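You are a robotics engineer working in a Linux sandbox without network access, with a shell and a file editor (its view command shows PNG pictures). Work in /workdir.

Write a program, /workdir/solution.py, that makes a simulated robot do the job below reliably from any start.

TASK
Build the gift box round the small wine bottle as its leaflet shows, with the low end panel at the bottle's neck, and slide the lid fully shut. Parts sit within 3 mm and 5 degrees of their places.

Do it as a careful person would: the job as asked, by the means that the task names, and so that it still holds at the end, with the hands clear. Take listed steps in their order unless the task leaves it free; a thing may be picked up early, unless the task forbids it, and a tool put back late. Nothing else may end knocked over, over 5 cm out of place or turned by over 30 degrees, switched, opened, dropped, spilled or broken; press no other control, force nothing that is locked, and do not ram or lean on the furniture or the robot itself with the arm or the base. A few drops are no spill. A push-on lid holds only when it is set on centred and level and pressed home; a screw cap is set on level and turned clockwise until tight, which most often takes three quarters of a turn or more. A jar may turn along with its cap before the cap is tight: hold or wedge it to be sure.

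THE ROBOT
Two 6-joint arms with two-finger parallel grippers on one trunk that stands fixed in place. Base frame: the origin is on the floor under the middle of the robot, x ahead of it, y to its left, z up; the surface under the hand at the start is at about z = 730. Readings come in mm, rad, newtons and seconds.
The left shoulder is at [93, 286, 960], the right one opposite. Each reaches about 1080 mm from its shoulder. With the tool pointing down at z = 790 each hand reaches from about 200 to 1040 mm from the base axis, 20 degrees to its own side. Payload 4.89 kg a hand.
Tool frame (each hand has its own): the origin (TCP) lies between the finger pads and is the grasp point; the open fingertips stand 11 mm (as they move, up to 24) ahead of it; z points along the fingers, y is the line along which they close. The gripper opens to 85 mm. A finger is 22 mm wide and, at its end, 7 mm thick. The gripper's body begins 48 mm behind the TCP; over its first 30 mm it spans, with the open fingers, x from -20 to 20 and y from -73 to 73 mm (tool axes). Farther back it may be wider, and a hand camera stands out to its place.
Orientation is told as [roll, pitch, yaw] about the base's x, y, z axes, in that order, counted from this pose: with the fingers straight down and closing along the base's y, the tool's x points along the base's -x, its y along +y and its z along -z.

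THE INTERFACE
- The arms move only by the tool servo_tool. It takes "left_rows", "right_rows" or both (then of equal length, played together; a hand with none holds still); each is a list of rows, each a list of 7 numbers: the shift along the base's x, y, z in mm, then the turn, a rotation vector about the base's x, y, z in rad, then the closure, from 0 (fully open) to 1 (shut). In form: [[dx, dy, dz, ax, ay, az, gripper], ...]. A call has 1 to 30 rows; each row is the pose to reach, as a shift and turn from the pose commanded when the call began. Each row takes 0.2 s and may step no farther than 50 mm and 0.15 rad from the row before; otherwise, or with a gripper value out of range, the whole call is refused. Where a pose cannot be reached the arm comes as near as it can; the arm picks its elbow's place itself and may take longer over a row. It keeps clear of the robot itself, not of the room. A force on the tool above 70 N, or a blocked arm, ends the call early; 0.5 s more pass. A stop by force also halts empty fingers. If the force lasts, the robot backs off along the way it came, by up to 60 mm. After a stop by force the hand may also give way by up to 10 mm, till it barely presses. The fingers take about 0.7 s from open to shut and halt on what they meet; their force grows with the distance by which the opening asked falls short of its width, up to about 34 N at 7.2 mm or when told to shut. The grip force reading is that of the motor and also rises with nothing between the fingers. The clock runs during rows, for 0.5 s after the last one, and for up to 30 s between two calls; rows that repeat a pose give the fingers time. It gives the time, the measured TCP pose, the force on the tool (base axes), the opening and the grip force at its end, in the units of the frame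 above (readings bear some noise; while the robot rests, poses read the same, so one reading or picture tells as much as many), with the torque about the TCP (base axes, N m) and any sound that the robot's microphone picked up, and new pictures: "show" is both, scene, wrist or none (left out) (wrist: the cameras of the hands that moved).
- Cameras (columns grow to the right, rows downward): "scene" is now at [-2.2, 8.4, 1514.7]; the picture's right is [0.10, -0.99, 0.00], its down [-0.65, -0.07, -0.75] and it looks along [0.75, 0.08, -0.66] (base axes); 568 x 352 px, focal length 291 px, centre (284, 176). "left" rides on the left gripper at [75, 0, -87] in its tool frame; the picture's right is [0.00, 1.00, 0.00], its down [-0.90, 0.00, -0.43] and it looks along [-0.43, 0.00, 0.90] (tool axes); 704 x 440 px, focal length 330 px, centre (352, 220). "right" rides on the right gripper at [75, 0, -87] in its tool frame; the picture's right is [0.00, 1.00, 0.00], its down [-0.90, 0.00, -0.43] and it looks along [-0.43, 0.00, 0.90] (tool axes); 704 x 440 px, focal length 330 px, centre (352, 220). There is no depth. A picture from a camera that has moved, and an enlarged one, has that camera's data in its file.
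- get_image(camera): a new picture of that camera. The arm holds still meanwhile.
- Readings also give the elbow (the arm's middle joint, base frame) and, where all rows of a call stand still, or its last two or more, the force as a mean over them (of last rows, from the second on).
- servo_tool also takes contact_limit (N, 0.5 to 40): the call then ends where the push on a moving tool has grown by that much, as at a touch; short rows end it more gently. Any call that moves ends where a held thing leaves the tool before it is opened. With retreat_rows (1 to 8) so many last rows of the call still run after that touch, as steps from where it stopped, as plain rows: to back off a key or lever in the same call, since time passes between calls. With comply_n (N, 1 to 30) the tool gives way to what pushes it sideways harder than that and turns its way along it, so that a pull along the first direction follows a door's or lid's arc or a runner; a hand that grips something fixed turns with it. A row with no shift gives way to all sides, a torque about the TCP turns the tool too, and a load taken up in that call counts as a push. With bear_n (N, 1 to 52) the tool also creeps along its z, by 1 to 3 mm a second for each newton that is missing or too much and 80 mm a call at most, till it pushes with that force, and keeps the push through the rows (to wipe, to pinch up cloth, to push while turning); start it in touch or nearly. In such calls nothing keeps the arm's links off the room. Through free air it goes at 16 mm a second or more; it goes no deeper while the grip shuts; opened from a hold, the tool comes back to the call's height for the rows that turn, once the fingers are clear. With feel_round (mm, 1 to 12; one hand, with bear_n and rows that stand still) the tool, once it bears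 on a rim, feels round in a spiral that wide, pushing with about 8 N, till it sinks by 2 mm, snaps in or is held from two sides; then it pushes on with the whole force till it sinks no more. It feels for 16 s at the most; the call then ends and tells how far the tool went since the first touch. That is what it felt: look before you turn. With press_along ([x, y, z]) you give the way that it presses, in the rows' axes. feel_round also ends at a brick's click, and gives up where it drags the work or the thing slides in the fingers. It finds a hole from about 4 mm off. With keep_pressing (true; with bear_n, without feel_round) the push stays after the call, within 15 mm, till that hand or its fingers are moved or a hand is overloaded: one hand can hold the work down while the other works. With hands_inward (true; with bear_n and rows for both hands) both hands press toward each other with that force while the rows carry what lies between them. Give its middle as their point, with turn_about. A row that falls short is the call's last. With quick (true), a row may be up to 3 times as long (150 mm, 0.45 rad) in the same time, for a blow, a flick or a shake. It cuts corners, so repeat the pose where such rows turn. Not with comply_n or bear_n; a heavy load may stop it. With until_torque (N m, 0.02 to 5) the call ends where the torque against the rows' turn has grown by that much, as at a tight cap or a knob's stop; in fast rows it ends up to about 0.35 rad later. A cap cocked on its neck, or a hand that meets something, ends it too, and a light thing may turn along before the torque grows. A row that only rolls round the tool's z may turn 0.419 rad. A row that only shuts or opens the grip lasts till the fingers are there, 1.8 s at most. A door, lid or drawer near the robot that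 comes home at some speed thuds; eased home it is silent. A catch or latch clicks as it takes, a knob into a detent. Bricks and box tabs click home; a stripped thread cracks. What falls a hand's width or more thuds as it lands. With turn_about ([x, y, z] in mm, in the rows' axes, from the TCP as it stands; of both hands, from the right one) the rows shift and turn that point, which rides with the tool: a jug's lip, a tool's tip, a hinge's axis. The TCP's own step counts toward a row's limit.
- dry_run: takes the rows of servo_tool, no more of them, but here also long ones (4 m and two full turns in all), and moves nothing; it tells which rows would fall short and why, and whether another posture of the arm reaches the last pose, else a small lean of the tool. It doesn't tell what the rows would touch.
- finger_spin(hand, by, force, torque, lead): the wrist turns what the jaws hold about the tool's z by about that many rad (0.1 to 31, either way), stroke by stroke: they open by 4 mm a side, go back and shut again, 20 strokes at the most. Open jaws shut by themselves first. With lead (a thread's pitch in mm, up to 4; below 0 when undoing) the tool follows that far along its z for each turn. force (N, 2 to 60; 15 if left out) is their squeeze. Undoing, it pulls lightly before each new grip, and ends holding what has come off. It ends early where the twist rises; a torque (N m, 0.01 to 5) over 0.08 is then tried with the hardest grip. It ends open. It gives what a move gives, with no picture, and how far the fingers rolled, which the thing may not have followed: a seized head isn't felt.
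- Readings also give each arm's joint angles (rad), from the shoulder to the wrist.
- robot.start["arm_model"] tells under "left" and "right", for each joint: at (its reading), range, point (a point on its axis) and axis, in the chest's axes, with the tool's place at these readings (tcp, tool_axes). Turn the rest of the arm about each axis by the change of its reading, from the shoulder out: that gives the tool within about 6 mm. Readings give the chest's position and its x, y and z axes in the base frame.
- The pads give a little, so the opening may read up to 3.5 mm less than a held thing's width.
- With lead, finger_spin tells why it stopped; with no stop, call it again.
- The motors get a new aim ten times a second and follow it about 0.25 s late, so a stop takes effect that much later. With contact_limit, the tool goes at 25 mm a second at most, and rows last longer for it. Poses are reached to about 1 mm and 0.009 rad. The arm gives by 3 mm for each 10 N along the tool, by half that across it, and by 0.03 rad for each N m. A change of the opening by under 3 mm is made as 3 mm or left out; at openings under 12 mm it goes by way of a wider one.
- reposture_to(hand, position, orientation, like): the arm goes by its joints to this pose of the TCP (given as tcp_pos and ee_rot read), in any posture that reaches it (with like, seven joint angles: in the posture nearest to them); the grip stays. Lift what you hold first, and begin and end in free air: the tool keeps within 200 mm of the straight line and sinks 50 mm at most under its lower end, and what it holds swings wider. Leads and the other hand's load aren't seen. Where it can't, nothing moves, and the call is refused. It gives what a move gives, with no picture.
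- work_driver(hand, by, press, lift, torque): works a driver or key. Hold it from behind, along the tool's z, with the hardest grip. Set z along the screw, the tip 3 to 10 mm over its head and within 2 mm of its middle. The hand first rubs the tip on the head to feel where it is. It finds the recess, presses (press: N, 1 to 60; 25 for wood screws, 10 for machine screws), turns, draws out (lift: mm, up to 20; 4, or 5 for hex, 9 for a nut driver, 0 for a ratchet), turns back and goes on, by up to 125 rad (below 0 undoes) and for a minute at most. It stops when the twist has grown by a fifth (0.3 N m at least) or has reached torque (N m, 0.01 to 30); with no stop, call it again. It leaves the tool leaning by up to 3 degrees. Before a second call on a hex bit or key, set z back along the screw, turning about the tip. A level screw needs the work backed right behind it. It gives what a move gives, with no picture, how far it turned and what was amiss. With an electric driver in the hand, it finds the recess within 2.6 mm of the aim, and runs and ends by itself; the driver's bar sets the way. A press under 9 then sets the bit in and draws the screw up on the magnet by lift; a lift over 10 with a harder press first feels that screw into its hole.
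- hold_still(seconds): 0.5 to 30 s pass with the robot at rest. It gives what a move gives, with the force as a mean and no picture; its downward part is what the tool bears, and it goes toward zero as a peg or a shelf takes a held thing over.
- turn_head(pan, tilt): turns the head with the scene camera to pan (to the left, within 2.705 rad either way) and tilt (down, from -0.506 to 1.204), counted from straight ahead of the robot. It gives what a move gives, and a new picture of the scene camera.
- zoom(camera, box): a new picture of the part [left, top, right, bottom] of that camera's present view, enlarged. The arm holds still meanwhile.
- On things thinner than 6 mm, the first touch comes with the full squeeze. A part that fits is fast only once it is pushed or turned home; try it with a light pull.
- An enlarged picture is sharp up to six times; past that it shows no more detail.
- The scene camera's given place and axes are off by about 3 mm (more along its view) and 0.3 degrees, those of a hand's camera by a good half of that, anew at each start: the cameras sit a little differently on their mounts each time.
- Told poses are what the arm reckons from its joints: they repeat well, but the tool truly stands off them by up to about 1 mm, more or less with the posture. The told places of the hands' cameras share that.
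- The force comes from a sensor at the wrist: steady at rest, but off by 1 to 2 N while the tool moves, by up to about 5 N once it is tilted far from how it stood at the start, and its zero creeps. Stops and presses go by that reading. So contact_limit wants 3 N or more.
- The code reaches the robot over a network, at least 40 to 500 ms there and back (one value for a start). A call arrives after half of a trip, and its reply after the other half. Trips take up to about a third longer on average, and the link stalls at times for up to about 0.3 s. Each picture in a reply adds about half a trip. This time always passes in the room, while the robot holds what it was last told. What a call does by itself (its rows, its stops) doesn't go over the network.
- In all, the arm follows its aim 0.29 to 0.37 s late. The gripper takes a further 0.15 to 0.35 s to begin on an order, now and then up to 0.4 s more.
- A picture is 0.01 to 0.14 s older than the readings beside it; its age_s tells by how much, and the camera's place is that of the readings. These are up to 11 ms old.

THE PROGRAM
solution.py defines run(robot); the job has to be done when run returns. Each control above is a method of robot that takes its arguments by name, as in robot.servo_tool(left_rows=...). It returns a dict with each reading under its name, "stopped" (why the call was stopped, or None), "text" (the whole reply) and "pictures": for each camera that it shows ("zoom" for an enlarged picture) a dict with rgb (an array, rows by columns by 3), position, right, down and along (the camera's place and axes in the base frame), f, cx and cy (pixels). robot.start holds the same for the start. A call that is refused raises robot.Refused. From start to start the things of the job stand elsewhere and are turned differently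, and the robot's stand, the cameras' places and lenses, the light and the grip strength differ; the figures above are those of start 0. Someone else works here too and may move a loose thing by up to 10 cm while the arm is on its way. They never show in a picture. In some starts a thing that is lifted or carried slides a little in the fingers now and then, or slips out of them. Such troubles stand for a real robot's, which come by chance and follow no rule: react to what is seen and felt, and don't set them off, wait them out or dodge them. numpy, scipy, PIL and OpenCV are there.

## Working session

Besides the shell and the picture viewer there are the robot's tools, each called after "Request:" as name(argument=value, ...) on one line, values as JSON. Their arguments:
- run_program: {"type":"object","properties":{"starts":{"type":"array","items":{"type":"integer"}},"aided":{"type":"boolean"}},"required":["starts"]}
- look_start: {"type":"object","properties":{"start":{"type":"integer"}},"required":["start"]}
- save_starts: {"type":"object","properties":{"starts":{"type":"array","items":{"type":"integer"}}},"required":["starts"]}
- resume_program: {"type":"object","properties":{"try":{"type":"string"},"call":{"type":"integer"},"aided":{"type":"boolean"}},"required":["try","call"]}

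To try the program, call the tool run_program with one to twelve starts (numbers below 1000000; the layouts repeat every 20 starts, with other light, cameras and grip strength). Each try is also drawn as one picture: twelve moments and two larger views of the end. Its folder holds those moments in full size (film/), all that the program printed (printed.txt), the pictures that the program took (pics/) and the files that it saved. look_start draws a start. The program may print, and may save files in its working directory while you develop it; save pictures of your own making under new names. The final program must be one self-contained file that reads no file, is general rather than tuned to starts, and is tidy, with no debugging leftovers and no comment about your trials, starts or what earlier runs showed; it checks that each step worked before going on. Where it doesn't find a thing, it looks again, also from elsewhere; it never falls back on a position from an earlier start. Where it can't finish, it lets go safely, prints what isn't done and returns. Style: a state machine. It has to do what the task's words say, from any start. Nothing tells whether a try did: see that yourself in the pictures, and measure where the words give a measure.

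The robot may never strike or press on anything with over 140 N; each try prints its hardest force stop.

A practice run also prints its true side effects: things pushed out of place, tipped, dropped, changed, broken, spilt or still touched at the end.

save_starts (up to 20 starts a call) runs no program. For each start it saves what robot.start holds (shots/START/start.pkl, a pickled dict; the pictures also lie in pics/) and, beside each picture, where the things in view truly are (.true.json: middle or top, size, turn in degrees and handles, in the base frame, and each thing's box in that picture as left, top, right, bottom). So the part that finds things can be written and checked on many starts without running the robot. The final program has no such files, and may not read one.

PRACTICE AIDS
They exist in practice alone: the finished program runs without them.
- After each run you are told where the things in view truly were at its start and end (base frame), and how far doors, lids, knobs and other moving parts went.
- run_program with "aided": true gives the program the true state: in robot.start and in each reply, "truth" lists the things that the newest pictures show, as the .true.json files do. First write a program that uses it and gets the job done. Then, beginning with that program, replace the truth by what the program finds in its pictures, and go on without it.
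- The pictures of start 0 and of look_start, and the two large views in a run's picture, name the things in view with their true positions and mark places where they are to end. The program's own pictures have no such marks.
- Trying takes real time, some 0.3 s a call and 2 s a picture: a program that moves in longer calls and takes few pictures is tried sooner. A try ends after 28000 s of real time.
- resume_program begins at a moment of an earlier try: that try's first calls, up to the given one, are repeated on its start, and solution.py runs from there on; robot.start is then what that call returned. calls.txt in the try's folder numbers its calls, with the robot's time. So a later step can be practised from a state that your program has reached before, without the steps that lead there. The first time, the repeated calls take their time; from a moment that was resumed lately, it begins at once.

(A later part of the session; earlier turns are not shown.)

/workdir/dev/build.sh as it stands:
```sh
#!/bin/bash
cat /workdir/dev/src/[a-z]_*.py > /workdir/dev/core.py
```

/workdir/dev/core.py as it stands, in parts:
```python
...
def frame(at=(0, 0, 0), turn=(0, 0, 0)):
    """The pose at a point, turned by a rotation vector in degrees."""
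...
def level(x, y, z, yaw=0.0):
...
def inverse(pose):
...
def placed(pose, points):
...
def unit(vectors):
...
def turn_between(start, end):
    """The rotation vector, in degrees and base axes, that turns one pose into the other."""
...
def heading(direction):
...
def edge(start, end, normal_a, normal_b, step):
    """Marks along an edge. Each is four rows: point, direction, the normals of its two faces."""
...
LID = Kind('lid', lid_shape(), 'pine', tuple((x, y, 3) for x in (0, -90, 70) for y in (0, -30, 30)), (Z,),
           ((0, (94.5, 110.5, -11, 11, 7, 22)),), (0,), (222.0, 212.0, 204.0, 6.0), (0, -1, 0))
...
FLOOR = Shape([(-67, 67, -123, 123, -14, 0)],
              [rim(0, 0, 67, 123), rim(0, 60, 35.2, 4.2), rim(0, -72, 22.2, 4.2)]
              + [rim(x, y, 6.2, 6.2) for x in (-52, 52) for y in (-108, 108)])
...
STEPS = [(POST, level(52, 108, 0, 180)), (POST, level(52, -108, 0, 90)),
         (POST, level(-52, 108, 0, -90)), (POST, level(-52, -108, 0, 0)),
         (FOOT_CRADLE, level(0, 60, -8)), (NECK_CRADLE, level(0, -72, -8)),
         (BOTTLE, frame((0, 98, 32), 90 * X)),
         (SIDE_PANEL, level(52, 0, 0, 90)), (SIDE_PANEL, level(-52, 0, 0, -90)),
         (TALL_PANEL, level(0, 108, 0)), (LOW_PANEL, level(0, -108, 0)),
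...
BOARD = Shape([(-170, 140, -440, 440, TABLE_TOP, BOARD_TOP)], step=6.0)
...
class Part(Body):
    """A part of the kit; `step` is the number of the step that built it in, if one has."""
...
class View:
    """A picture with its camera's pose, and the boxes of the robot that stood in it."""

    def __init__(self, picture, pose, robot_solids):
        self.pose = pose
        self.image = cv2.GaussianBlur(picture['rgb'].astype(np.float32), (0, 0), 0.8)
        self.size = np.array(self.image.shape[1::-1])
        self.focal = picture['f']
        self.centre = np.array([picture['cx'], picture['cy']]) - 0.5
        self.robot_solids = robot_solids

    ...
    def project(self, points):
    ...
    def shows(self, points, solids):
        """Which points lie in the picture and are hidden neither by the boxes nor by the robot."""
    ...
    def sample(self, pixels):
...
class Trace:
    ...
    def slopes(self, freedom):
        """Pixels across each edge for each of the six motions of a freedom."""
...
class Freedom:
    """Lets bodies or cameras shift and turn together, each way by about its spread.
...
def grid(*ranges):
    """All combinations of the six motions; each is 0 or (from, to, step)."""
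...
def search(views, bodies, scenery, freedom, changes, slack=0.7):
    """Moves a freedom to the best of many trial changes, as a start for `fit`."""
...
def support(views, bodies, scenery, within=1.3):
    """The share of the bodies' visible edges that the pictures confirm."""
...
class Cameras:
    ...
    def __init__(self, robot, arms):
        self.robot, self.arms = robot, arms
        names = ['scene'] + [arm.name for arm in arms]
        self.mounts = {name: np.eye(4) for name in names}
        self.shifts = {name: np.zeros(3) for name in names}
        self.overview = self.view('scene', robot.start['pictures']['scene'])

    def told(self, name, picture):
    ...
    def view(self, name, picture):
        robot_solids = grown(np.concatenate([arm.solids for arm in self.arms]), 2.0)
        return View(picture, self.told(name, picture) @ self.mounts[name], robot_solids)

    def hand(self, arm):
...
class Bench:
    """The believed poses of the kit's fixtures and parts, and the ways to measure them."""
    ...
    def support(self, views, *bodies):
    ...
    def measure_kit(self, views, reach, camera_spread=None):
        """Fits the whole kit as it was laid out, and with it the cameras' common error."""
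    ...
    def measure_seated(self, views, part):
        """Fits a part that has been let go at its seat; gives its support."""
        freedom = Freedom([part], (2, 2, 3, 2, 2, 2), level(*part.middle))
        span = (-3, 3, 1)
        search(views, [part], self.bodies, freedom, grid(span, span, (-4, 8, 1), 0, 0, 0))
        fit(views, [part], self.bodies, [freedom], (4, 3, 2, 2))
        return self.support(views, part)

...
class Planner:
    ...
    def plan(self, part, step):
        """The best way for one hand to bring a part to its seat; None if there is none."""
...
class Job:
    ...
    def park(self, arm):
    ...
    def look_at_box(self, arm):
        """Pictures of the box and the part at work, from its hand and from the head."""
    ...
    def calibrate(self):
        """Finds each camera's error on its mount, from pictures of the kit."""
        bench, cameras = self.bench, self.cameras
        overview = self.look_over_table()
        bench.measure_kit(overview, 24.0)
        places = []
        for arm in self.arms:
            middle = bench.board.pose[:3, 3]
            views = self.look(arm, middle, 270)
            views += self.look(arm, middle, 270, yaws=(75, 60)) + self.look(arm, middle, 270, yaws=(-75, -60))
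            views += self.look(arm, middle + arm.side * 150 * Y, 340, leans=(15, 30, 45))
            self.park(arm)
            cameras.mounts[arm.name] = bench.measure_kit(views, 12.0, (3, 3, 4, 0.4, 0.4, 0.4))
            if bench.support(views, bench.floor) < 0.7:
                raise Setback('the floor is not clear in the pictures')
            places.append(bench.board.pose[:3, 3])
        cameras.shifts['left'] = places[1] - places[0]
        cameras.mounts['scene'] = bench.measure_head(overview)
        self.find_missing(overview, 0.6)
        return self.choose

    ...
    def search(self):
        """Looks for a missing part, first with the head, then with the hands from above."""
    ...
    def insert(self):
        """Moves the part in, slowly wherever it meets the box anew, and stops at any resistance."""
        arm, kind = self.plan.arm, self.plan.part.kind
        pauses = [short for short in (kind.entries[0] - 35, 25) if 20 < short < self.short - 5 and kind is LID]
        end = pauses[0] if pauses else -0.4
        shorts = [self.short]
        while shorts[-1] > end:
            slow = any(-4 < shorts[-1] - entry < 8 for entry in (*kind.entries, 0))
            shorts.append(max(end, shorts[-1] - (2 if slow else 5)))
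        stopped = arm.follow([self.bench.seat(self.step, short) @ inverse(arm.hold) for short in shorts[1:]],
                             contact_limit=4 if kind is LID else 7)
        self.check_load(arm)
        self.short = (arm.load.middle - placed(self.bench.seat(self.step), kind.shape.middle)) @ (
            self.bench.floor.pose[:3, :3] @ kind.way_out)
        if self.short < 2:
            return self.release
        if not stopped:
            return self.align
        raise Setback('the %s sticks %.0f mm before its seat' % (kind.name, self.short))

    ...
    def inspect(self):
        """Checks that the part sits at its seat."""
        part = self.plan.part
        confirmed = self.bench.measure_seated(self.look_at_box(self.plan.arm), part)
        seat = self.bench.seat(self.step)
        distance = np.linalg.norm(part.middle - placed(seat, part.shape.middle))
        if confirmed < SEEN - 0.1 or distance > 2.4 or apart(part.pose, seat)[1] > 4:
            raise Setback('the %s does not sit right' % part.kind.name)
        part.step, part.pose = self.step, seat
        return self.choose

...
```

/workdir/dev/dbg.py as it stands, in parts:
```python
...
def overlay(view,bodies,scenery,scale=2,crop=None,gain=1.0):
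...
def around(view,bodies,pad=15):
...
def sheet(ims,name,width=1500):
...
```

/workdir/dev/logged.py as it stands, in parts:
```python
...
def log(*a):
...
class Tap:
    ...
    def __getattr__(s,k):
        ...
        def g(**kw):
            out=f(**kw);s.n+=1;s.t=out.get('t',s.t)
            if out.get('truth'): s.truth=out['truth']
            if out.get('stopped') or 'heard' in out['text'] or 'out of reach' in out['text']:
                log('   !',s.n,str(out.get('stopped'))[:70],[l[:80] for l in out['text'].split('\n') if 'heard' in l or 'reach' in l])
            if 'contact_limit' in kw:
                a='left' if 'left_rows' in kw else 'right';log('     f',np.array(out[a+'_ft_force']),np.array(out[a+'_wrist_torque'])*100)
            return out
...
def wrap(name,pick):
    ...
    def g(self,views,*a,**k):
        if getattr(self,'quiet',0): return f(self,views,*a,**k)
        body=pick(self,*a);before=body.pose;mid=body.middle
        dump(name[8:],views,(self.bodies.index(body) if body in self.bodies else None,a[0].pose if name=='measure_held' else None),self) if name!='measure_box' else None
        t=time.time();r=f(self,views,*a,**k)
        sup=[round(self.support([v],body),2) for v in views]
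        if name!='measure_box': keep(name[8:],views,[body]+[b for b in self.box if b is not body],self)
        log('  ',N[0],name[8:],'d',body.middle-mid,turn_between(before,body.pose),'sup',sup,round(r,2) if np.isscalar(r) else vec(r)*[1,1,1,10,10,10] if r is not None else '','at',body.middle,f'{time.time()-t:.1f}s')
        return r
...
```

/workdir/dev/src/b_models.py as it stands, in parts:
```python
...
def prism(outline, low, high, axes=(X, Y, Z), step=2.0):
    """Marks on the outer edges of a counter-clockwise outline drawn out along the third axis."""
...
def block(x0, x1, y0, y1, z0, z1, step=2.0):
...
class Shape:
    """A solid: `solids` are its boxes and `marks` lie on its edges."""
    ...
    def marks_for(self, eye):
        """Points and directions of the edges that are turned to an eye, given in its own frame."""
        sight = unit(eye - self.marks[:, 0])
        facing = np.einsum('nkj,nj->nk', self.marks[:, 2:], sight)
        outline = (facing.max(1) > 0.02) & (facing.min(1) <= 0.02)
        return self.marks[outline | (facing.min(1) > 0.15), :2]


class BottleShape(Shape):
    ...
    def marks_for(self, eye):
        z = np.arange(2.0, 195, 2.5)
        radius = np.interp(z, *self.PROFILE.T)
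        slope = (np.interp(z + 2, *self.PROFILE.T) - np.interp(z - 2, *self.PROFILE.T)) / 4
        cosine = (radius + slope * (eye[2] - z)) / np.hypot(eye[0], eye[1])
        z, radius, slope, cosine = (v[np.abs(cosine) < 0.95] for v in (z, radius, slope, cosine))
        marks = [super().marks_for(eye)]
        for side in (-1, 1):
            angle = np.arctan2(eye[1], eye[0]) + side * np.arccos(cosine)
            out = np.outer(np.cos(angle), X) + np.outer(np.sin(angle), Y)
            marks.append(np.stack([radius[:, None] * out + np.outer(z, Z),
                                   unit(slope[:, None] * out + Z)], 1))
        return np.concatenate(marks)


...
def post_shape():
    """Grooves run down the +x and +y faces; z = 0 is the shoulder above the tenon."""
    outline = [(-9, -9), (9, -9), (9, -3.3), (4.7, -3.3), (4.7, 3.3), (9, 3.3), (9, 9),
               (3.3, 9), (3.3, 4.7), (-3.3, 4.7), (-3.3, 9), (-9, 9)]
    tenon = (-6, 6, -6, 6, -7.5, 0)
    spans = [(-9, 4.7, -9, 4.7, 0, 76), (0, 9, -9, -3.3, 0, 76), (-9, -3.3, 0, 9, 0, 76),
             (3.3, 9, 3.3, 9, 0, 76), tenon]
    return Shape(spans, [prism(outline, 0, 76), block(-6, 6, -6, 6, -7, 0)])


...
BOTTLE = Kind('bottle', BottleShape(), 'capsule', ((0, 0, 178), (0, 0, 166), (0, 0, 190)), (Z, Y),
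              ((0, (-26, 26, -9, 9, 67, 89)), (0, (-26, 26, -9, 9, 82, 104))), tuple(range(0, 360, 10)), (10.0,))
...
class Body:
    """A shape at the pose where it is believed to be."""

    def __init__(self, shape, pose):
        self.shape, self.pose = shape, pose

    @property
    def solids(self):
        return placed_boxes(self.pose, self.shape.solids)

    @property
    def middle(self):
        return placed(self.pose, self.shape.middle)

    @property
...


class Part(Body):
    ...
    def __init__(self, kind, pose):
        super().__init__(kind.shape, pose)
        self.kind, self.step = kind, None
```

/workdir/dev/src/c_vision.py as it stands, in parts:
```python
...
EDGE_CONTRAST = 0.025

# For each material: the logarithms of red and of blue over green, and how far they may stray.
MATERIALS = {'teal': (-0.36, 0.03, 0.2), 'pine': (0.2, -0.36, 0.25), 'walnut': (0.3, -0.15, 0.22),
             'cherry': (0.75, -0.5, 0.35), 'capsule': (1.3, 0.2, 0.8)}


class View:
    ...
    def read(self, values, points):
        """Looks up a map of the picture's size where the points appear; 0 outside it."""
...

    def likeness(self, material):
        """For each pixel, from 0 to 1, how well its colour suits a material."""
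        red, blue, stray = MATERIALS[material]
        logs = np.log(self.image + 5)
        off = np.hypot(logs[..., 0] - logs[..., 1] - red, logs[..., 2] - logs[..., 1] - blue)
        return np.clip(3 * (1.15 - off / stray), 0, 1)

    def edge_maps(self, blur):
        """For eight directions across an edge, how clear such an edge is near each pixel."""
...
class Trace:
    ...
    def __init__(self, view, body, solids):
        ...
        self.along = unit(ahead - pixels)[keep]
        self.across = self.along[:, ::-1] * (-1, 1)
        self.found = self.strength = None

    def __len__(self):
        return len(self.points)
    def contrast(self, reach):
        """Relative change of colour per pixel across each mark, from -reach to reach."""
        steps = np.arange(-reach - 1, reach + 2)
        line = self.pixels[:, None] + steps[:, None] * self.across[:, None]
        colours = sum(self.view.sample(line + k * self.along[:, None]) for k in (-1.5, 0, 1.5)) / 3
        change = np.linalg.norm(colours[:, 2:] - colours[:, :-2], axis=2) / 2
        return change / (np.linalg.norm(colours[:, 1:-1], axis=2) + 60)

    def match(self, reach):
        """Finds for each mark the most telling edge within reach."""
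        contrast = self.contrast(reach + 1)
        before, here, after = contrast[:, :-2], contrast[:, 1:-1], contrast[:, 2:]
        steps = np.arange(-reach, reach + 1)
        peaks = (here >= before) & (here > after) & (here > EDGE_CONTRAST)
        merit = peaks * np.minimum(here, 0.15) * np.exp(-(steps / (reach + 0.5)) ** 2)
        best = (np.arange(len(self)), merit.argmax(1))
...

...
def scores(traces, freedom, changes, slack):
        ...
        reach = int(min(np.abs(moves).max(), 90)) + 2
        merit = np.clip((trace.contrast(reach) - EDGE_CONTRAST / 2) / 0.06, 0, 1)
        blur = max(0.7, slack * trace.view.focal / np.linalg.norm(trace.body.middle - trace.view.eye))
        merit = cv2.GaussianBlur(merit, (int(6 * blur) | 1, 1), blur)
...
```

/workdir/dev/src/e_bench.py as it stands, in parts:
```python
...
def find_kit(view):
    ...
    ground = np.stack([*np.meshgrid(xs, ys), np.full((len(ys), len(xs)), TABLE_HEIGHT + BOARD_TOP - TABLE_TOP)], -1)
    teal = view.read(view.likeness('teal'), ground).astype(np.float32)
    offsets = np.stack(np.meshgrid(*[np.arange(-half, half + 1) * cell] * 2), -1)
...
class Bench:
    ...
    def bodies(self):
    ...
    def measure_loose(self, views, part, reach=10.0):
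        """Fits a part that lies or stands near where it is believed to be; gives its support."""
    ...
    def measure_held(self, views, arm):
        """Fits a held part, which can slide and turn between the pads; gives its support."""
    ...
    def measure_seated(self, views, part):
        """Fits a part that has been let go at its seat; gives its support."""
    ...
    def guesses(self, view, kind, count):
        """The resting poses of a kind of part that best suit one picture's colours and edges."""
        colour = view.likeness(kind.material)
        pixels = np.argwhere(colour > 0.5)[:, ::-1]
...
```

```bash
cd /workdir/dev; cat > replay.py <<'E'
from dbg import *
import pickle,glob
np.set_printoptions(precision=1,suppress=True,linewidth=200)
KINDS={k.name:k for k,_ in STEPS}
def load(path):
    vs,B,args=pickle.load(open(path,'rb'))
    views=[]
    for w in vs:
        v=View.__new__(View);v.__dict__.update({k:x for k,x in w.__dict__.items() if k in('pose','size','focal','centre','robot_solids')});v.image=cv2.imdecode(w.image,1).astype(np.float32);views.append(v)
    bench=Bench(B[0][1]);bench.floor.pose=B[2][1];bench.parts=[];bench.missing=[]
    for n,p,s in B[3:]:
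        q=Part(KINDS[n],p);q.step=s;bench.parts.append(q)
    return views,bench,args
class FakeArm:
    def __init__(s,pose,part): s.pose=pose;s.load=part;s.hold=inverse(pose)@part.pose
    def carry(s,p): s.hold=inverse(s.pose)@p.pose
def facepts(body,eye,m=2.0):
    P=[]
    for b in body.solids:
        for k in range(3):
            for s in (-1,1):
                n=s*b[k];c=b[3]+n*b[4,k]
                if unit(eye-c)@n<0.2: continue
                i,j=[a for a in range(3) if a!=k]
                if min(b[4,i],b[4,j])<m: continue
                for u in np.linspace(-1,1,5):
                    for v in np.linspace(-1,1,5):
                        P.append((c+u*(b[4,i]-m)*b[i]+v*(b[4,j]-m)*b[j],abs(n[2])>.7))
    return P
E
cat > t7.py <<'E'
from replay import *
import collections,sys
np.set_printoptions(precision=2)
S=collections.defaultdict(list)
for f in sorted(sum([glob.glob(d+'/m*_[hsl]*.pkl') for d in sys.argv[1:]],[])):
    if 'locate' in f or 'head' in f: continue
    views,bench,args=load(f)
    sol=np.concatenate([b.solids for b in bench.bodies])
    for v in views:
        for b in bench.bodies:
            mat=b.kind.material if hasattr(b,'kind') else {id(BOARD):'teal',id(FLOOR):'floor'}.get(id(b.shape))
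            if mat in(None,'capsule'): continue
            for top in (True,False):
                P=np.array([p for p,t in facepts(b,v.eye) if t==top]).reshape(-1,3)
                P=P[v.shows(P,sol)]
                if len(P)<4: continue
                lg=np.log(v.sample(v.project(P)[None])[0]+5)
                S[mat,top].append(np.c_[lg[:,0]-lg[:,1],lg[:,2]-lg[:,1],lg[:,1]])
for k in sorted(S):
    a=np.concatenate(S[k]);print(k,len(a),'med',np.median(a,0),'p8',np.percentile(a,8,0),'p92',np.percentile(a,92,0))
E
python t7.py ../runs/013_start1; grep -A16 -- '--- 1' ../tab.txt | head -16
```

```text
('cherry', False) 276 med [ 0.48 -0.36  3.64] p8 [ 0.08 -0.51  2.87] p92 [0.55 0.   4.02]
('cherry', True) 32 med [ 0.44 -0.34  4.48] p8 [ 0.27 -0.43  4.27] p92 [ 0.48 -0.16  4.52]
('floor', False) 155 med [ 0.06 -0.23  4.43] p8 [-0.15 -0.27  4.16] p92 [ 0.07 -0.07  4.54]
('floor', True) 231 med [ 0.13 -0.26  5.04] p8 [ 0.08 -0.35  4.43] p92 [ 0.21 -0.21  5.2 ]
('pine', False) 1073 med [ 0.17 -0.3   4.26] p8 [ 0.08 -0.36  3.31] p92 [ 0.28 -0.18  4.88]
('pine', True) 320 med [ 0.16 -0.26  4.82] p8 [ 0.08 -0.32  3.91] p92 [ 0.31 -0.2   5.16]
('teal', True) 12 med [-0.3   0.07  4.57] p8 [-0.42  0.03  4.48] p92 [-0.22  0.11  4.78]
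('walnut', False) 1742 med [ 0.33 -0.33  3.56] p8 [ 0.14 -0.42  2.9 ] p92 [ 0.4  -0.17  4.04]
('walnut', True) 1727 med [ 0.3  -0.23  3.84] p8 [ 0.11 -0.31  2.53] p92 [ 0.38 -0.03  4.11]
--- 1 [688.6, 388.7, 989.1] [596.2, -82.3, 1035.6] [0.122, 0.771] [  -4.7   10.  1510.2] 240.4 329.7 329.7 [-0.1, 0.1, 959.8]
    bottle foot cradle         [548.0, 511.0, 744.0] [70.0, 8.0, 27.0] 97.0 0 [730.0, 757.0] []
    bottle neck cradle         [620.0, 356.0, 766.0] [44.0, 8.0, 37.0] -90.0 0 [747.0, 784.0] []
    gift box leaflet           [989.0, 345.0, 863.0] [420.0, 193.0, 265.0] -90.0 0 [730.0, 995.0] []
    grooved walnut corner post [605.0, -245.0, 790.0] [18.0, 18.0, 83.0] -180.0 0 [748.0, 832.0] []
    grooved walnut corner post [605.0, -195.0, 790.0] [18.0, 18.0, 83.0] -90.0 0 [748.0, 832.0] []
    grooved walnut corner post [605.0, -145.0, 790.0] [18.0, 18.0, 83.0] -90.0 0 [748.0, 832.0] []
    grooved walnut corner post [605.0, -95.0, 790.0] [18.0, 18.0, 83.0] 0.0 0 [748.0, 832.0] []
    ice pail leaflet           [989.0, -105.0, 863.0] [420.0, 193.0, 265.0] -90.0 0 [730.0, 995.0] []
    low end panel              [675.0, 484.0, 779.0] [94.0, 6.0, 64.0] -90.0 0 [747.0, 811.0] []
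    mortised gift box floor    [735.0, 120.0, 749.0] [246.0, 134.0, 14.0] -90.0 0 [742.0, 756.0] []
    railed side panel          [736.0, 420.0, 785.0] [206.0, 16.0, 76.0] -90.0 1 [747.0, 823.0] []
    railed side panel          [791.0, 420.0, 785.0] [206.0, 16.0, 76.0] -90.0 1 [747.0, 823.0] []
    small sliding lid          [715.0, -166.0, 769.0] [222.0, 85.0, 22.0] -90.0 0 [758.0, 780.0] []
    small wine bottle          [808.0, -300.0, 840.0] [52.0, 52.0, 196.0] 78.0 0 [742.0, 938.0] []
    tall end panel             [675.0, 356.0, 785.0] [94.0, 8.0, 76.0] -90.0 0 [747.0, 823.0] []
```

```bash
cd /workdir/dev; python - <<'E'
import re
def sub(f,a,b,n=1):
    s=open(f).read(); assert s.count(a)>=1,(f,a); open(f,'w').write(s.replace(a,b) if n==0 else s.replace(a,b,n))
f='src/b_models.py'
sub(f,'''        """Points and directions of the edges that are turned to an eye, given in its own frame."""
        sight = unit(eye - self.marks[:, 0])
        facing = np.einsum('nkj,nj->nk', self.marks[:, 2:], sight)
        outline = (facing.max(1) > 0.02) & (facing.min(1) <= 0.02)
        return self.marks[outline | (facing.min(1) > 0.15), :2]
''','''        """The marks that are turned to an eye, given in the shape's own frame."""
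        sight = unit(eye - self.marks[:, 0])
        facing = np.einsum('nkj,nj->nk', self.marks[:, 2:], sight)
        outline = (facing.max(1) > 0.02) & (facing.min(1) <= 0.02)
        return self.marks[outline | (facing.min(1) > 0.15)]
''')
sub(f,'''            marks.append(np.stack([radius[:, None] * out + np.outer(z, Z),
                                   unit(slope[:, None] * out + Z)], 1))''','''            points = radius[:, None] * out + np.outer(z, Z)
            marks.append(np.stack([points, unit(slope[:, None] * out + Z), out, out], 1))''')
sub(f,'''    return Shape(spans, [prism(outline, 0, 76), block(-6, 6, -6, 6, -7, 0)])''','''    below = block(-6, 6, -6, 6, -7, 0)
    return Shape(spans, [prism(outline, 0, 76), below[below[:, 0, 2] < 0]])''')
sub(f,'''    """A shape at the pose where it is believed to be."""

    def __init__(self, shape, pose):
        self.shape, self.pose = shape, pose
''','''    """A shape at the pose where it is believed to be, with its material if that is the same all over."""

    def __init__(self, shape, pose, material=None):
        self.shape, self.pose, self.material = shape, pose, material
''')
sub(f,"super().__init__(kind.shape, pose)","super().__init__(kind.shape, pose, None if kind is BOTTLE else kind.material)")
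f='src/c_vision.py'
sub(f,'''# For each material: the logarithms of red and of blue over green, and how far they may stray.
MATERIALS = {'teal': (-0.36, 0.03, 0.2), 'pine': (0.2, -0.36, 0.25), 'walnut': (0.3, -0.15, 0.22),
             'cherry': (0.75, -0.5, 0.35), 'capsule': (1.3, 0.2, 0.8)}

''','''# For each material: the logarithms of red and of blue over green, how far they may stray,
# and the least and greatest logarithm of green.
MATERIALS = {'teal': (-0.36, 0.03, 0.2, 3.0, 6.0), 'pine': (0.18, -0.29, 0.19, 3.3, 6.0),
             'walnut': (0.3, -0.25, 0.25, 0.0, 4.55), 'cherry': (0.5, -0.39, 0.26, 2.0, 4.9),
             'capsule': (1.3, 0.2, 0.8, 0.0, 5.0)}
FLOOR_COLOUR = np.array([205.0, 180.0, 138.0])


def likeness(colours, material):
    """For each colour, from 0 to 1, how well it suits a material."""
    red, blue, stray, darkest, brightest = MATERIALS[material]
    logs = np.log(colours + 5)
    green = logs[..., 1]
    off = np.hypot(logs[..., 0] - green - red, logs[..., 2] - green - blue)
    shade = np.minimum(green - darkest, brightest - green)
    return np.clip(np.minimum(3 * (1.15 - off / stray), 1 + 4 * shade), 0, 1)

''')
sub(f,'''    def likeness(self, material):
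        """For each pixel, from 0 to 1, how well its colour suits a material."""
        red, blue, stray = MATERIALS[material]
        logs = np.log(self.image + 5)
        off = np.hypot(logs[..., 0] - logs[..., 1] - red, logs[..., 2] - logs[..., 1] - blue)
        return np.clip(3 * (1.15 - off / stray), 0, 1)

''','')
sub(f,'''        self.across = self.along[:, ::-1] * (-1, 1)
''','''        self.across = self.along[:, ::-1] * (-1, 1)
        inside = view.project(points - 0.5 * marks[:, 2:].sum(1) @ body.pose[:3, :3].T) - pixels
        self.across[np.einsum('nj,nj->n', inside[keep], self.across) < 0] *= -1
''')
sub(f,'''        """Relative change of colour per pixel across each mark, from -reach to reach."""
        steps = np.arange(-reach - 1, reach + 2)
        line = self.pixels[:, None] + steps[:, None] * self.across[:, None]
        colours = sum(self.view.sample(line + k * self.along[:, None]) for k in (-1.5, 0, 1.5)) / 3
        change = np.linalg.norm(colours[:, 2:] - colours[:, :-2], axis=2) / 2
        return change / (np.linalg.norm(colours[:, 1:-1], axis=2) + 60)
''','''        """Across each mark, from -reach to reach pixels: the relative change of colour, and how
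        well the colour a little farther in suits the body."""
        steps = np.arange(-reach - 1, reach + 4)
        line = self.pixels[:, None] + steps[:, None] * self.across[:, None]
        colours = sum(self.view.sample(line + k * self.along[:, None]) for k in (-1.5, 0, 1.5)) / 3
        change = np.linalg.norm(colours[:, 2:-2] - colours[:, :-4], axis=2) / 2
        suits = likeness(colours, self.body.material) if self.body.material else np.ones(line.shape[:2])
        return change / (np.linalg.norm(colours[:, 1:-3], axis=2) + 60), np.maximum(suits[:, 3:-1], suits[:, 4:])
''')
sub(f,"        contrast = self.contrast(reach + 1)\n","        contrast, suits = self.contrast(reach + 1)\n")
sub(f,"        peaks = (here >= before) & (here > after) & (here > EDGE_CONTRAST)\n","        peaks = ((here >= before) & (here > after) & (here > EDGE_CONTRAST)) * suits[:, 1:-1]\n")
sub(f,"        merit = np.clip((trace.contrast(reach) - EDGE_CONTRAST / 2) / 0.06, 0, 1)\n","        contrast, suits = trace.contrast(reach)\n        merit = suits * np.clip((contrast - EDGE_CONTRAST / 2) / 0.06, 0, 1)\n")
f='src/e_bench.py'
sub(f,"view.likeness('teal')","likeness(view.image, 'teal')")
sub(f,"view.likeness(kind.material)","likeness(view.image, kind.material)")
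E
bash build.sh; cat > t8.py <<'E'
from replay import *
import sys
rng=np.random.default_rng(0)
for f in sys.argv[1:]:
    views,bench,(i,tool)=load(f)
    part=bench.bodies[i];p0=part.pose;m0=part.middle
    res=[]
    for k in range(7):
        part.pose=p0
        if 'held' in f:
            if k: part.pose=tool@frame((rng.normal()*1.5,0,rng.uniform(-9,3)),(0,rng.normal()*3,0))@inverse(tool)@p0
            s=bench.measure_held(views,FakeArm(tool,part))
        elif 'seated' in f:
            if k>1: break
            s=bench.measure_seated(views,part)
        else:
            if k: part.pose=level(*(m0+rng.normal(size=3)*(3,3,0)),rng.normal()*3)@level(*-m0)@p0
            s=bench.measure_loose(views,part)
        res.append(np.r_[part.middle-m0,turn_between(p0,part.pose),s*10])
        if k==0:
            ims=[]
            for v in views:
                c=around(v,[part],25);ims.append(overlay(v,[part],bench.bodies,min(3,420/max(c[2]-c[0],c[3]-c[1])),c,1.5))
            sheet(ims,'/tmp/o_'+f.split('/')[-1][:4]+'.png',sum(i.shape[1]+4 for i in ims))
    res=np.array(res);print(f.split('/')[-1],res[0],'spread',np.abs(res-res[0]).max(0))
E
python t8.py ../runs/013_start1/m0{07,08,09,10,11,12,13,14}*.pkl
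```

```text
m007_loose.pkl [-0.3 -3.2 -0.  -0.  -0.1 -1.6  7.8] spread [0.  0.  0.  0.  0.  0.1 0.1]
m008_held.pkl [ 0.2  1.  -0.9  0.5  0.1  0.4  8.2] spread [0.  0.1 0.4 0.2 0.  0.1 0.2]
m009_held.pkl [ 0.  -0.1  0.5  0.1 -0.1  0.1  7.9] spread [0.  0.1 1.2 0.6 0.  0.1 0.4]
m010_seated.pkl [-0.2 -0.1 -0.1  0.4  0.1  1.1  8.2] spread [0. 0. 0. 0. 0. 0. 0.]
m011_loose.pkl [ 0.3  1.1 -0.2  0.7  0.1 -1.5  9.4] spread [0.  0.  0.  0.  0.  0.2 0.1]
m012_held.pkl [ 2.3 -0.1 -3.   0.2  1.3 -0.1  9.2] spread [0.1 0.  0.1 0.  0.1 0.  0.1]
m013_held.pkl [-0.7 -0.1  1.3  0.  -1.1 -0.1  9.3] spread [0.1 0.  0.2 0.  0.1 0.  0. ]
m014_seated.pkl [ 1.8  0.2 -1.1  0.  -2.   0.3  9.7] spread [0. 0. 0. 0. 0. 0. 0.]
```

```bash
cd /workdir/dev; cat > t9.py <<'E'
from replay import *
import sys
ims=[]
for f in sys.argv[1:]:
    views,bench,(i,tool)=load(f)
    part=bench.bodies[i]
    for v in views:
        c=around(v,[part],12);ims.append(overlay(v,[part,bench.floor],bench.bodies,min(6,700/max(c[2]-c[0],c[3]-c[1])),c,2.0))
sheet(ims,'/tmp/a.png',1500)
E
python t9.py ../runs/013_start1/m0{07,12,14}*.pkl
```

```text
(no output)
```

View /tmp/a.png

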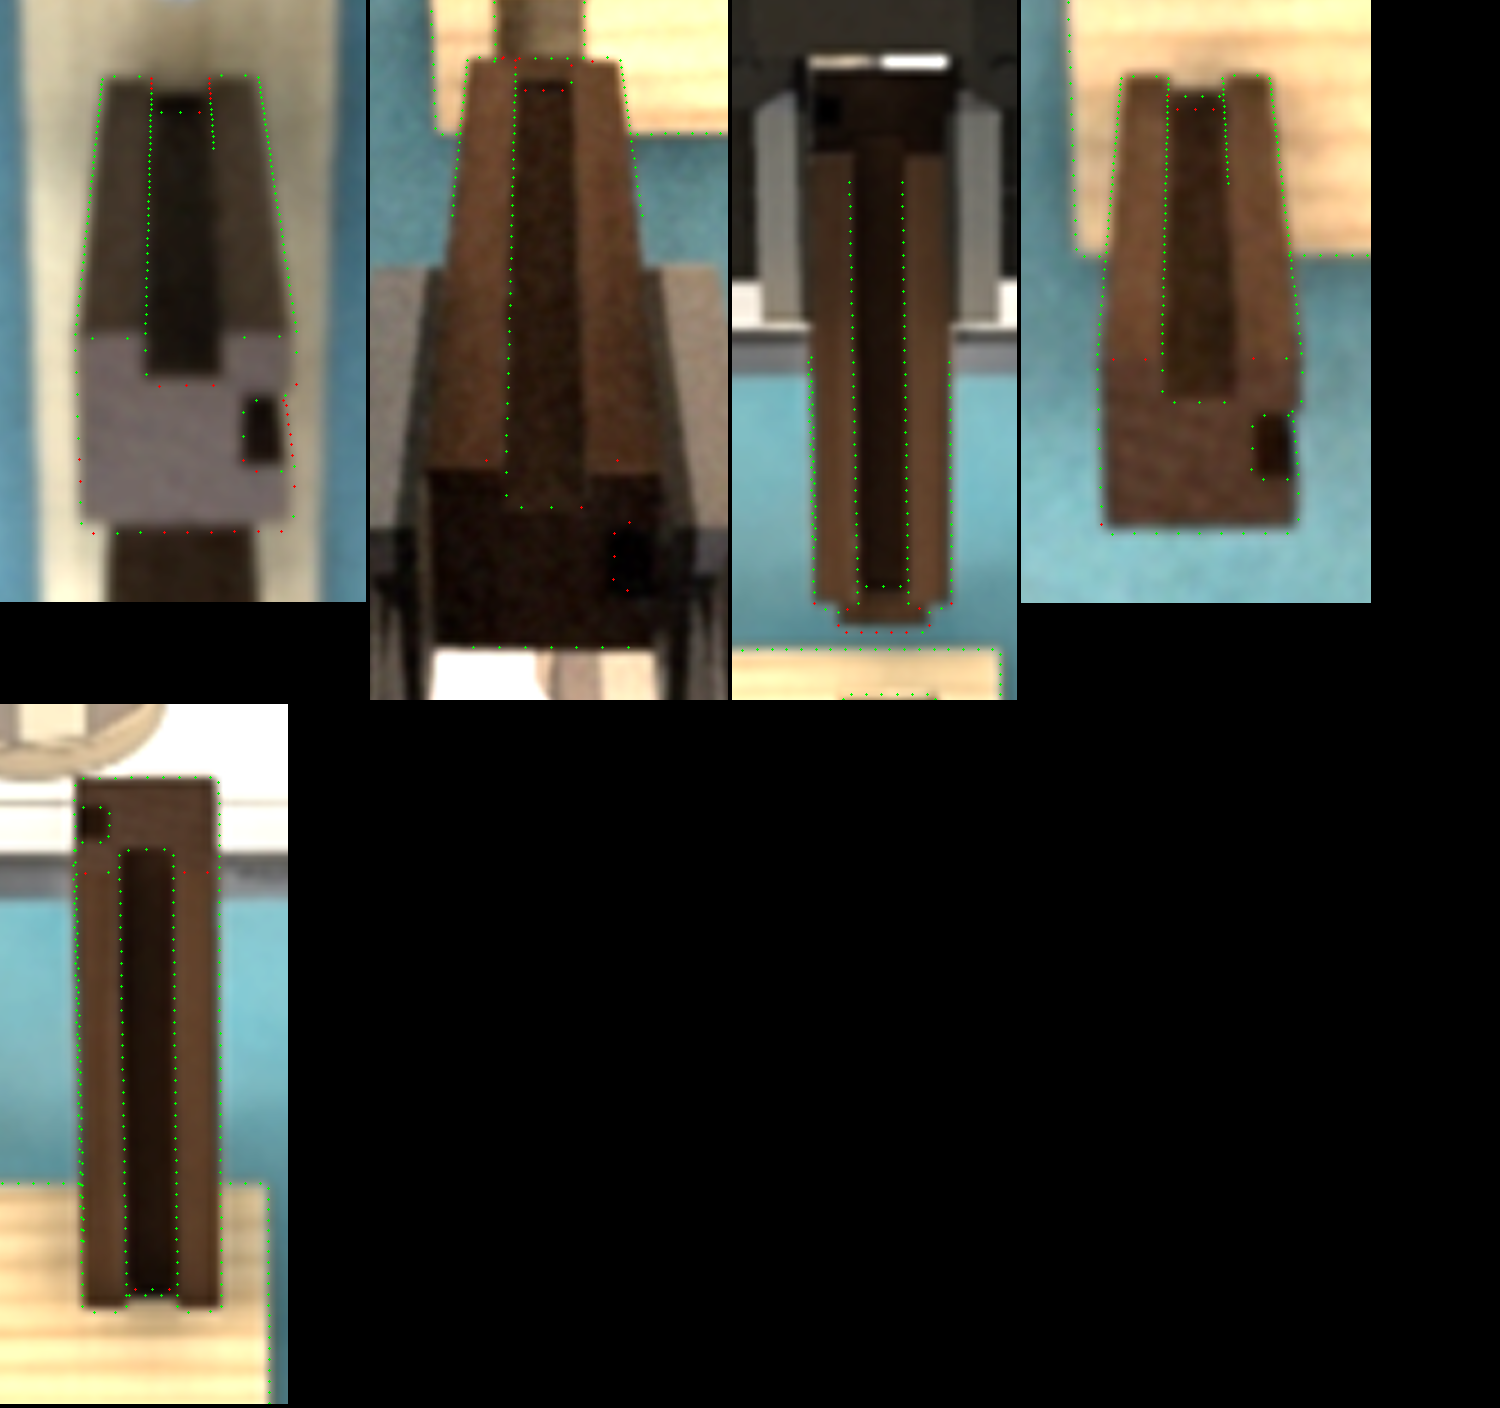

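```bash
cd /workdir/dev; cat > ed.py <<'E'
def sub(f,a,b,n=1):
    f='/workdir/dev/src/'+[x for x in __import__('os').listdir('/workdir/dev/src') if x.startswith(f+'_')][0] if len(f)==1 else f
    s=open(f).read(); assert s.count(a)>=1,(f,a); open(f,'w').write(s.replace(a,b) if n==0 else s.replace(a,b,n))
E
python - <<'E'
from ed import sub
sub('b','''def edge(start, end, normal_a, normal_b, step):
    """Marks along an edge. Each is four rows: point, direction, the normals of its two faces."""
    length = np.linalg.norm(end - start)
    count = max(1, int(length / step))
''','''def edge(start, end, normal_a, normal_b):
    """Marks along an edge. Each is four rows: point, direction, the normals of its two faces.

    Long edges are marked more thinly, so that they don't outvote the short ones.
    """
    length = np.linalg.norm(end - start)
    count = int(1.8 * np.sqrt(length))
''')
sub('b',", step=2.0)",")",0)
sub('b',", step))","))",0)
sub('b',", step=step)",")")
sub('b',"-10, 0, step)","-10, 0)")
sub('b',"block(*span, step)","block(*span)")
sub('b',"(X, Z, Y), 1.5)","(X, Z, Y))")
sub('b',", step=3.0)",")")
sub('b',", step=6.0)",")")
sub('b',"block(*span, 4.0)","block(*span)")
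sub('b',"np.arange(0, 2 * np.pi, 2 / radius)","np.arange(0, 2 * np.pi, 2.5 / radius)")
sub('b',"np.arange(2.0, 195, 2.5)","np.arange(2.0, 195, 4.0)")
sub('c','''        """Across each mark, from -reach to reach pixels: the relative change of colour, and how
        well the colour a little farther in suits the body."""''','''        """Across each mark, from -reach to reach pixels: the change of colour, the same relative
        to the brightness, and how well the colour a little farther in suits the body."""''')
sub('c','''        return change / (np.linalg.norm(colours[:, 1:-3], axis=2) + 60), np.maximum(suits[:, 3:-1], suits[:, 4:])
''','''        relative = change / (np.linalg.norm(colours[:, 1:-3], axis=2) + 60)
        return change, relative, np.maximum(suits[:, 3:-1], suits[:, 4:]).clip(0.25)
''')
sub('c','''        contrast, suits = self.contrast(reach + 1)
        before, here, after = contrast[:, :-2], contrast[:, 1:-1], contrast[:, 2:]
        steps = np.arange(-reach, reach + 1)
        peaks = ((here >= before) & (here > after) & (here > EDGE_CONTRAST)) * suits[:, 1:-1]
        merit = peaks * np.minimum(here, 0.15) * np.exp(-(steps / (reach + 0.5)) ** 2)
''','''        change, relative, suits = self.contrast(reach + 1)
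        before, here, after, relative = change[:, :-2], change[:, 1:-1], change[:, 2:], relative[:, 1:-1]
        steps = np.arange(-reach, reach + 1)
        peaks = ((here >= before) & (here > after) & (relative > EDGE_CONTRAST)) * suits[:, 1:-1]
        merit = peaks * np.minimum(relative, 0.15) * np.exp(-(steps / (reach + 0.5)) ** 2)
''')
sub('c',"np.minimum(here[best] / 0.08, 1)","np.minimum(relative[best] / 0.08, 1)")
sub('c','''        contrast, suits = trace.contrast(reach)
        merit = suits * np.clip((contrast - EDGE''','''        _, relative, suits = trace.contrast(reach)
        merit = suits * np.clip((relative - EDGE''')
sub('c','''    """Moves the freedoms till the bodies' edges lie on those of the pictures."""''','''    """Moves the freedoms till the bodies' edges lie on those of the pictures.

    Blur makes a body look a little fatter or thinner all round; that much is left out.
    """''')
sub('c','''                normal = normal + (slopes.T * trust) @ slopes
                pull = pull + slopes.T @ (trust * misses)
''','''                weighted = slopes.T * trust - np.outer(trust @ slopes, trust) / (trust.sum() + 8)
                normal = normal + weighted @ slopes
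                pull = pull + weighted @ misses
''')
E
bash build.sh; python t8.py ../runs/013_start1/m0{07,08,09,10,11,12,13,14}*.pkl
```

```text
m007_loose.pkl [-0.2  0.1 -0.1 -0.4 -0.1 -1.1  9.5] spread [0.  0.  0.  0.  0.  0.1 0. ]
m008_held.pkl [ 0.3  0.9 -0.8  0.6  0.1  0.   7.8] spread [0.  0.  0.2 0.1 0.  0.1 0.4]
m009_held.pkl [ 0.  -0.2  1.2  0.5  0.  -0.2  8. ] spread [0.  0.2 1.  0.6 0.  0.3 0.6]
m010_seated.pkl [ 0.  -0.2  0.1  0.4 -0.1 -0.7  8.7] spread [0. 0. 0. 0. 0. 0. 0.]
m011_loose.pkl [ 0.2  0.7 -0.1  0.4  0.2 -0.2  9.1] spread [0.  0.  0.  0.  0.  0.1 0.2]
m012_held.pkl [ 0.6 -0.1 -0.5  0.3  0.6 -0.1  9. ] spread [0.3 0.  0.5 0.1 0.2 0.2 0.5]
m013_held.pkl [-2.5 -0.2  3.8  0.2 -1.7 -0.   9.5] spread [0.2 0.  0.3 0.  0.1 0.  0. ]
m014_seated.pkl [-0.5  0.2  0.7  0.1 -0.3  0.3  9.1] spread [0. 0. 0. 0. 0. 0. 0.]
```

```bash
cd /workdir/dev; python - <<'E'
from ed import sub
sub('c',"FLOOR_COLOUR = np.array([205.0, 180.0, 138.0])\n","FLOOR_TINT = np.array([1.14, 1.0, 0.765])\n")
sub('c','''    def __init__(self, picture, pose, robot_solids):
        self.pose = pose
        self.image = cv2.GaussianBlur(picture['rgb'].astype(np.float32), (0, 0), 0.8)
''','''    def __init__(self, picture, pose, gains, robot_solids):
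        self.pose = pose
        self.image = cv2.GaussianBlur((picture['rgb'] * gains).astype(np.float32), (0, 0), 0.8)
''')
sub('d','''        self.shifts = {name: np.zeros(3) for name in names}
''','''        self.shifts = {name: np.zeros(3) for name in names}
        self.gains = {name: np.ones(3) for name in names}
''')
sub('d','''@ self.mounts[name], robot_solids)
''','''@ self.mounts[name], self.gains[name], robot_solids)

    def balance(self, name, views, floor):
        """Takes the colour cast out of a camera's pictures, by the pine of the floor in the first."""
        points = placed(floor.pose, list(itertools.product(range(-40, 41, 10), range(-50, 41, 10), (0,))))
        colour = np.median(views[0].sample(views[0].project(points)[None])[0], 0)
        gains = np.clip(FLOOR_TINT * colour[1] / colour, 0.85, 1.18)
        self.gains[name] = self.gains[name] * gains
        for view in views:
            view.image *= gains
''')
sub('g','''        bench.measure_kit(overview, 24.0)
''','''        cameras.balance('scene', overview, bench.floor)
        bench.measure_kit(overview, 24.0)
''')
sub('g','''            self.park(arm)
            cameras.mounts''','''            self.park(arm)
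            cameras.balance(arm.name, views, bench.floor)
            cameras.mounts''')
sub('e','''        freedom = Freedom([part], (2, 2, 3, 2, 2, 2), level(*part.middle))
        span = (-3, 3, 1)
        search(views, [part], self.bodies, freedom, grid(span, span, (-4, 8, 1), 0, 0, 0))
''','''        freedom = Freedom([part], (0.7, 2, 3, 1.5, 1.5, 1.5), level(*part.middle, heading(self.floor.pose[:3, 0])))
        search(views, [part], self.bodies, freedom, grid(0, (-6, 6, 1), (-2, 9, 1), 0, 0, 0))
''')
sub('g',"        if self.short < 2:\n","        if self.short < (1.5 if kind is LID else 4):\n")
sub('g','''        part = self.plan.part
        confirmed = self.bench.measure_seated(self.look_at_box(self.plan.arm), part)
        seat = self.bench.seat(self.step)
''','''        part = self.plan.part
        views = self.look_at_box(self.plan.arm)
        part.pose = seat = self.bench.seat(self.step)
        confirmed = self.bench.measure_seated(views, part)
''')
sub('/workdir/dev/logged.py',"log('     f',np.array(out[a+'_ft_force']),","log('     f',np.array(out[a+'_tcp_pos']),np.array(out[a+'_ft_force']),")
sub('/workdir/dev/logged.py',"sup=[round(self.support([v],body),2) for v in views]","sup=[round(float(self.support([v],body)),2) for v in views]")
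sub('/workdir/dev/logged.py',"str(out.get('stopped'))[:70]","str(out.get('stopped'))[:120]")
E
bash build.sh; cat > ../solution.py <<'E'
import sys; sys.path.insert(0,'/workdir/dev')
import logged
def run(robot):
    logged.run(robot,lambda job,n:sum(job.setbacks)>1)
E
```

```text
(no output)
```

Request:
run_program(starts=[1])

```text
start 1: the program ran to its end; ended at 401 s after 176 calls; force stops 0; side effects: none; picture: runs/014_start1/film.png
truly, at the start (base frame, mm): grooved walnut corner post middle [605.0, -95.0, 790.0], turned 0.0 degrees; grooved walnut corner post middle [605.0, -145.0, 790.0], turned -90.0 degrees; grooved walnut corner post middle [605.0, -195.0, 790.0], turned -90.0 degrees; grooved walnut corner post middle [605.0, -245.0, 790.0], turned -180.0 degrees; railed side panel middle [736.0, 420.0, 785.0], turned -90.0 degrees; railed side panel middle [791.0, 420.0, 785.0], turned -90.0 degrees; tall end panel middle [675.0, 356.0, 785.0], turned -90.0 degrees; low end panel middle [675.0, 484.0, 779.0], turned -90.0 degrees; bottle neck cradle middle [620.0, 356.0, 766.0], turned -90.0 degrees; bottle foot cradle middle [548.0, 511.0, 744.0], turned 97.0 degrees; small wine bottle middle [808.0, -300.0, 840.0], turned 78.0 degrees; small sliding lid middle [715.0, -166.0, 769.0], turned -90.0 degrees; teal kit board middle [720.0, 120.0, 748.0], turned -90.0 degrees; gift box leaflet middle [989.0, 345.0, 863.0], turned -90.0 degrees; mortised gift box floor middle [735.0, 120.0, 749.0], turned -90.0 degrees; ice pail leaflet middle [989.0, -105.0, 863.0], turned -90.0 degrees
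truly, at the end (base frame, mm): grooved walnut corner post middle [786.0, 228.0, 790.0], turned -180.0 degrees; grooved walnut corner post middle [682.0, 227.0, 790.0], turned -90.0 degrees; grooved walnut corner post middle [683.0, 11.0, 790.0], turned 0.0 degrees; grooved walnut corner post middle [786.0, 12.0, 790.0], turned 90.0 degrees; railed side panel middle [688.0, 119.0, 794.0], turned -90.0 degrees; railed side panel middle [781.0, 120.0, 794.0], turned 90.0 degrees; tall end panel middle [675.0, 356.0, 785.0], turned -90.0 degrees; low end panel middle [675.0, 484.0, 779.0], turned -90.0 degrees; bottle foot cradle middle [734.0, 180.0, 762.0], turned 0.0 degrees; small wine bottle middle [734.0, 119.0, 788.0], turned -180.0 degrees; small sliding lid middle [715.0, -166.0, 769.0], turned -90.0 degrees; teal kit board middle [720.0, 120.0, 748.0], turned -90.0 degrees; mortised gift box floor middle [734.0, 120.0, 749.0], turned -90.0 degrees; gift box leaflet middle [989.0, 345.0, 863.0], turned -90.0 degrees
Setback: the fingers have missed the tall end panel
Setback: the fingers have missed the tall end panel
setbacks [0, 0, 0, 0, 0, 0, 0, 0, 0, 2, 0, 0, 0] real 278
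```

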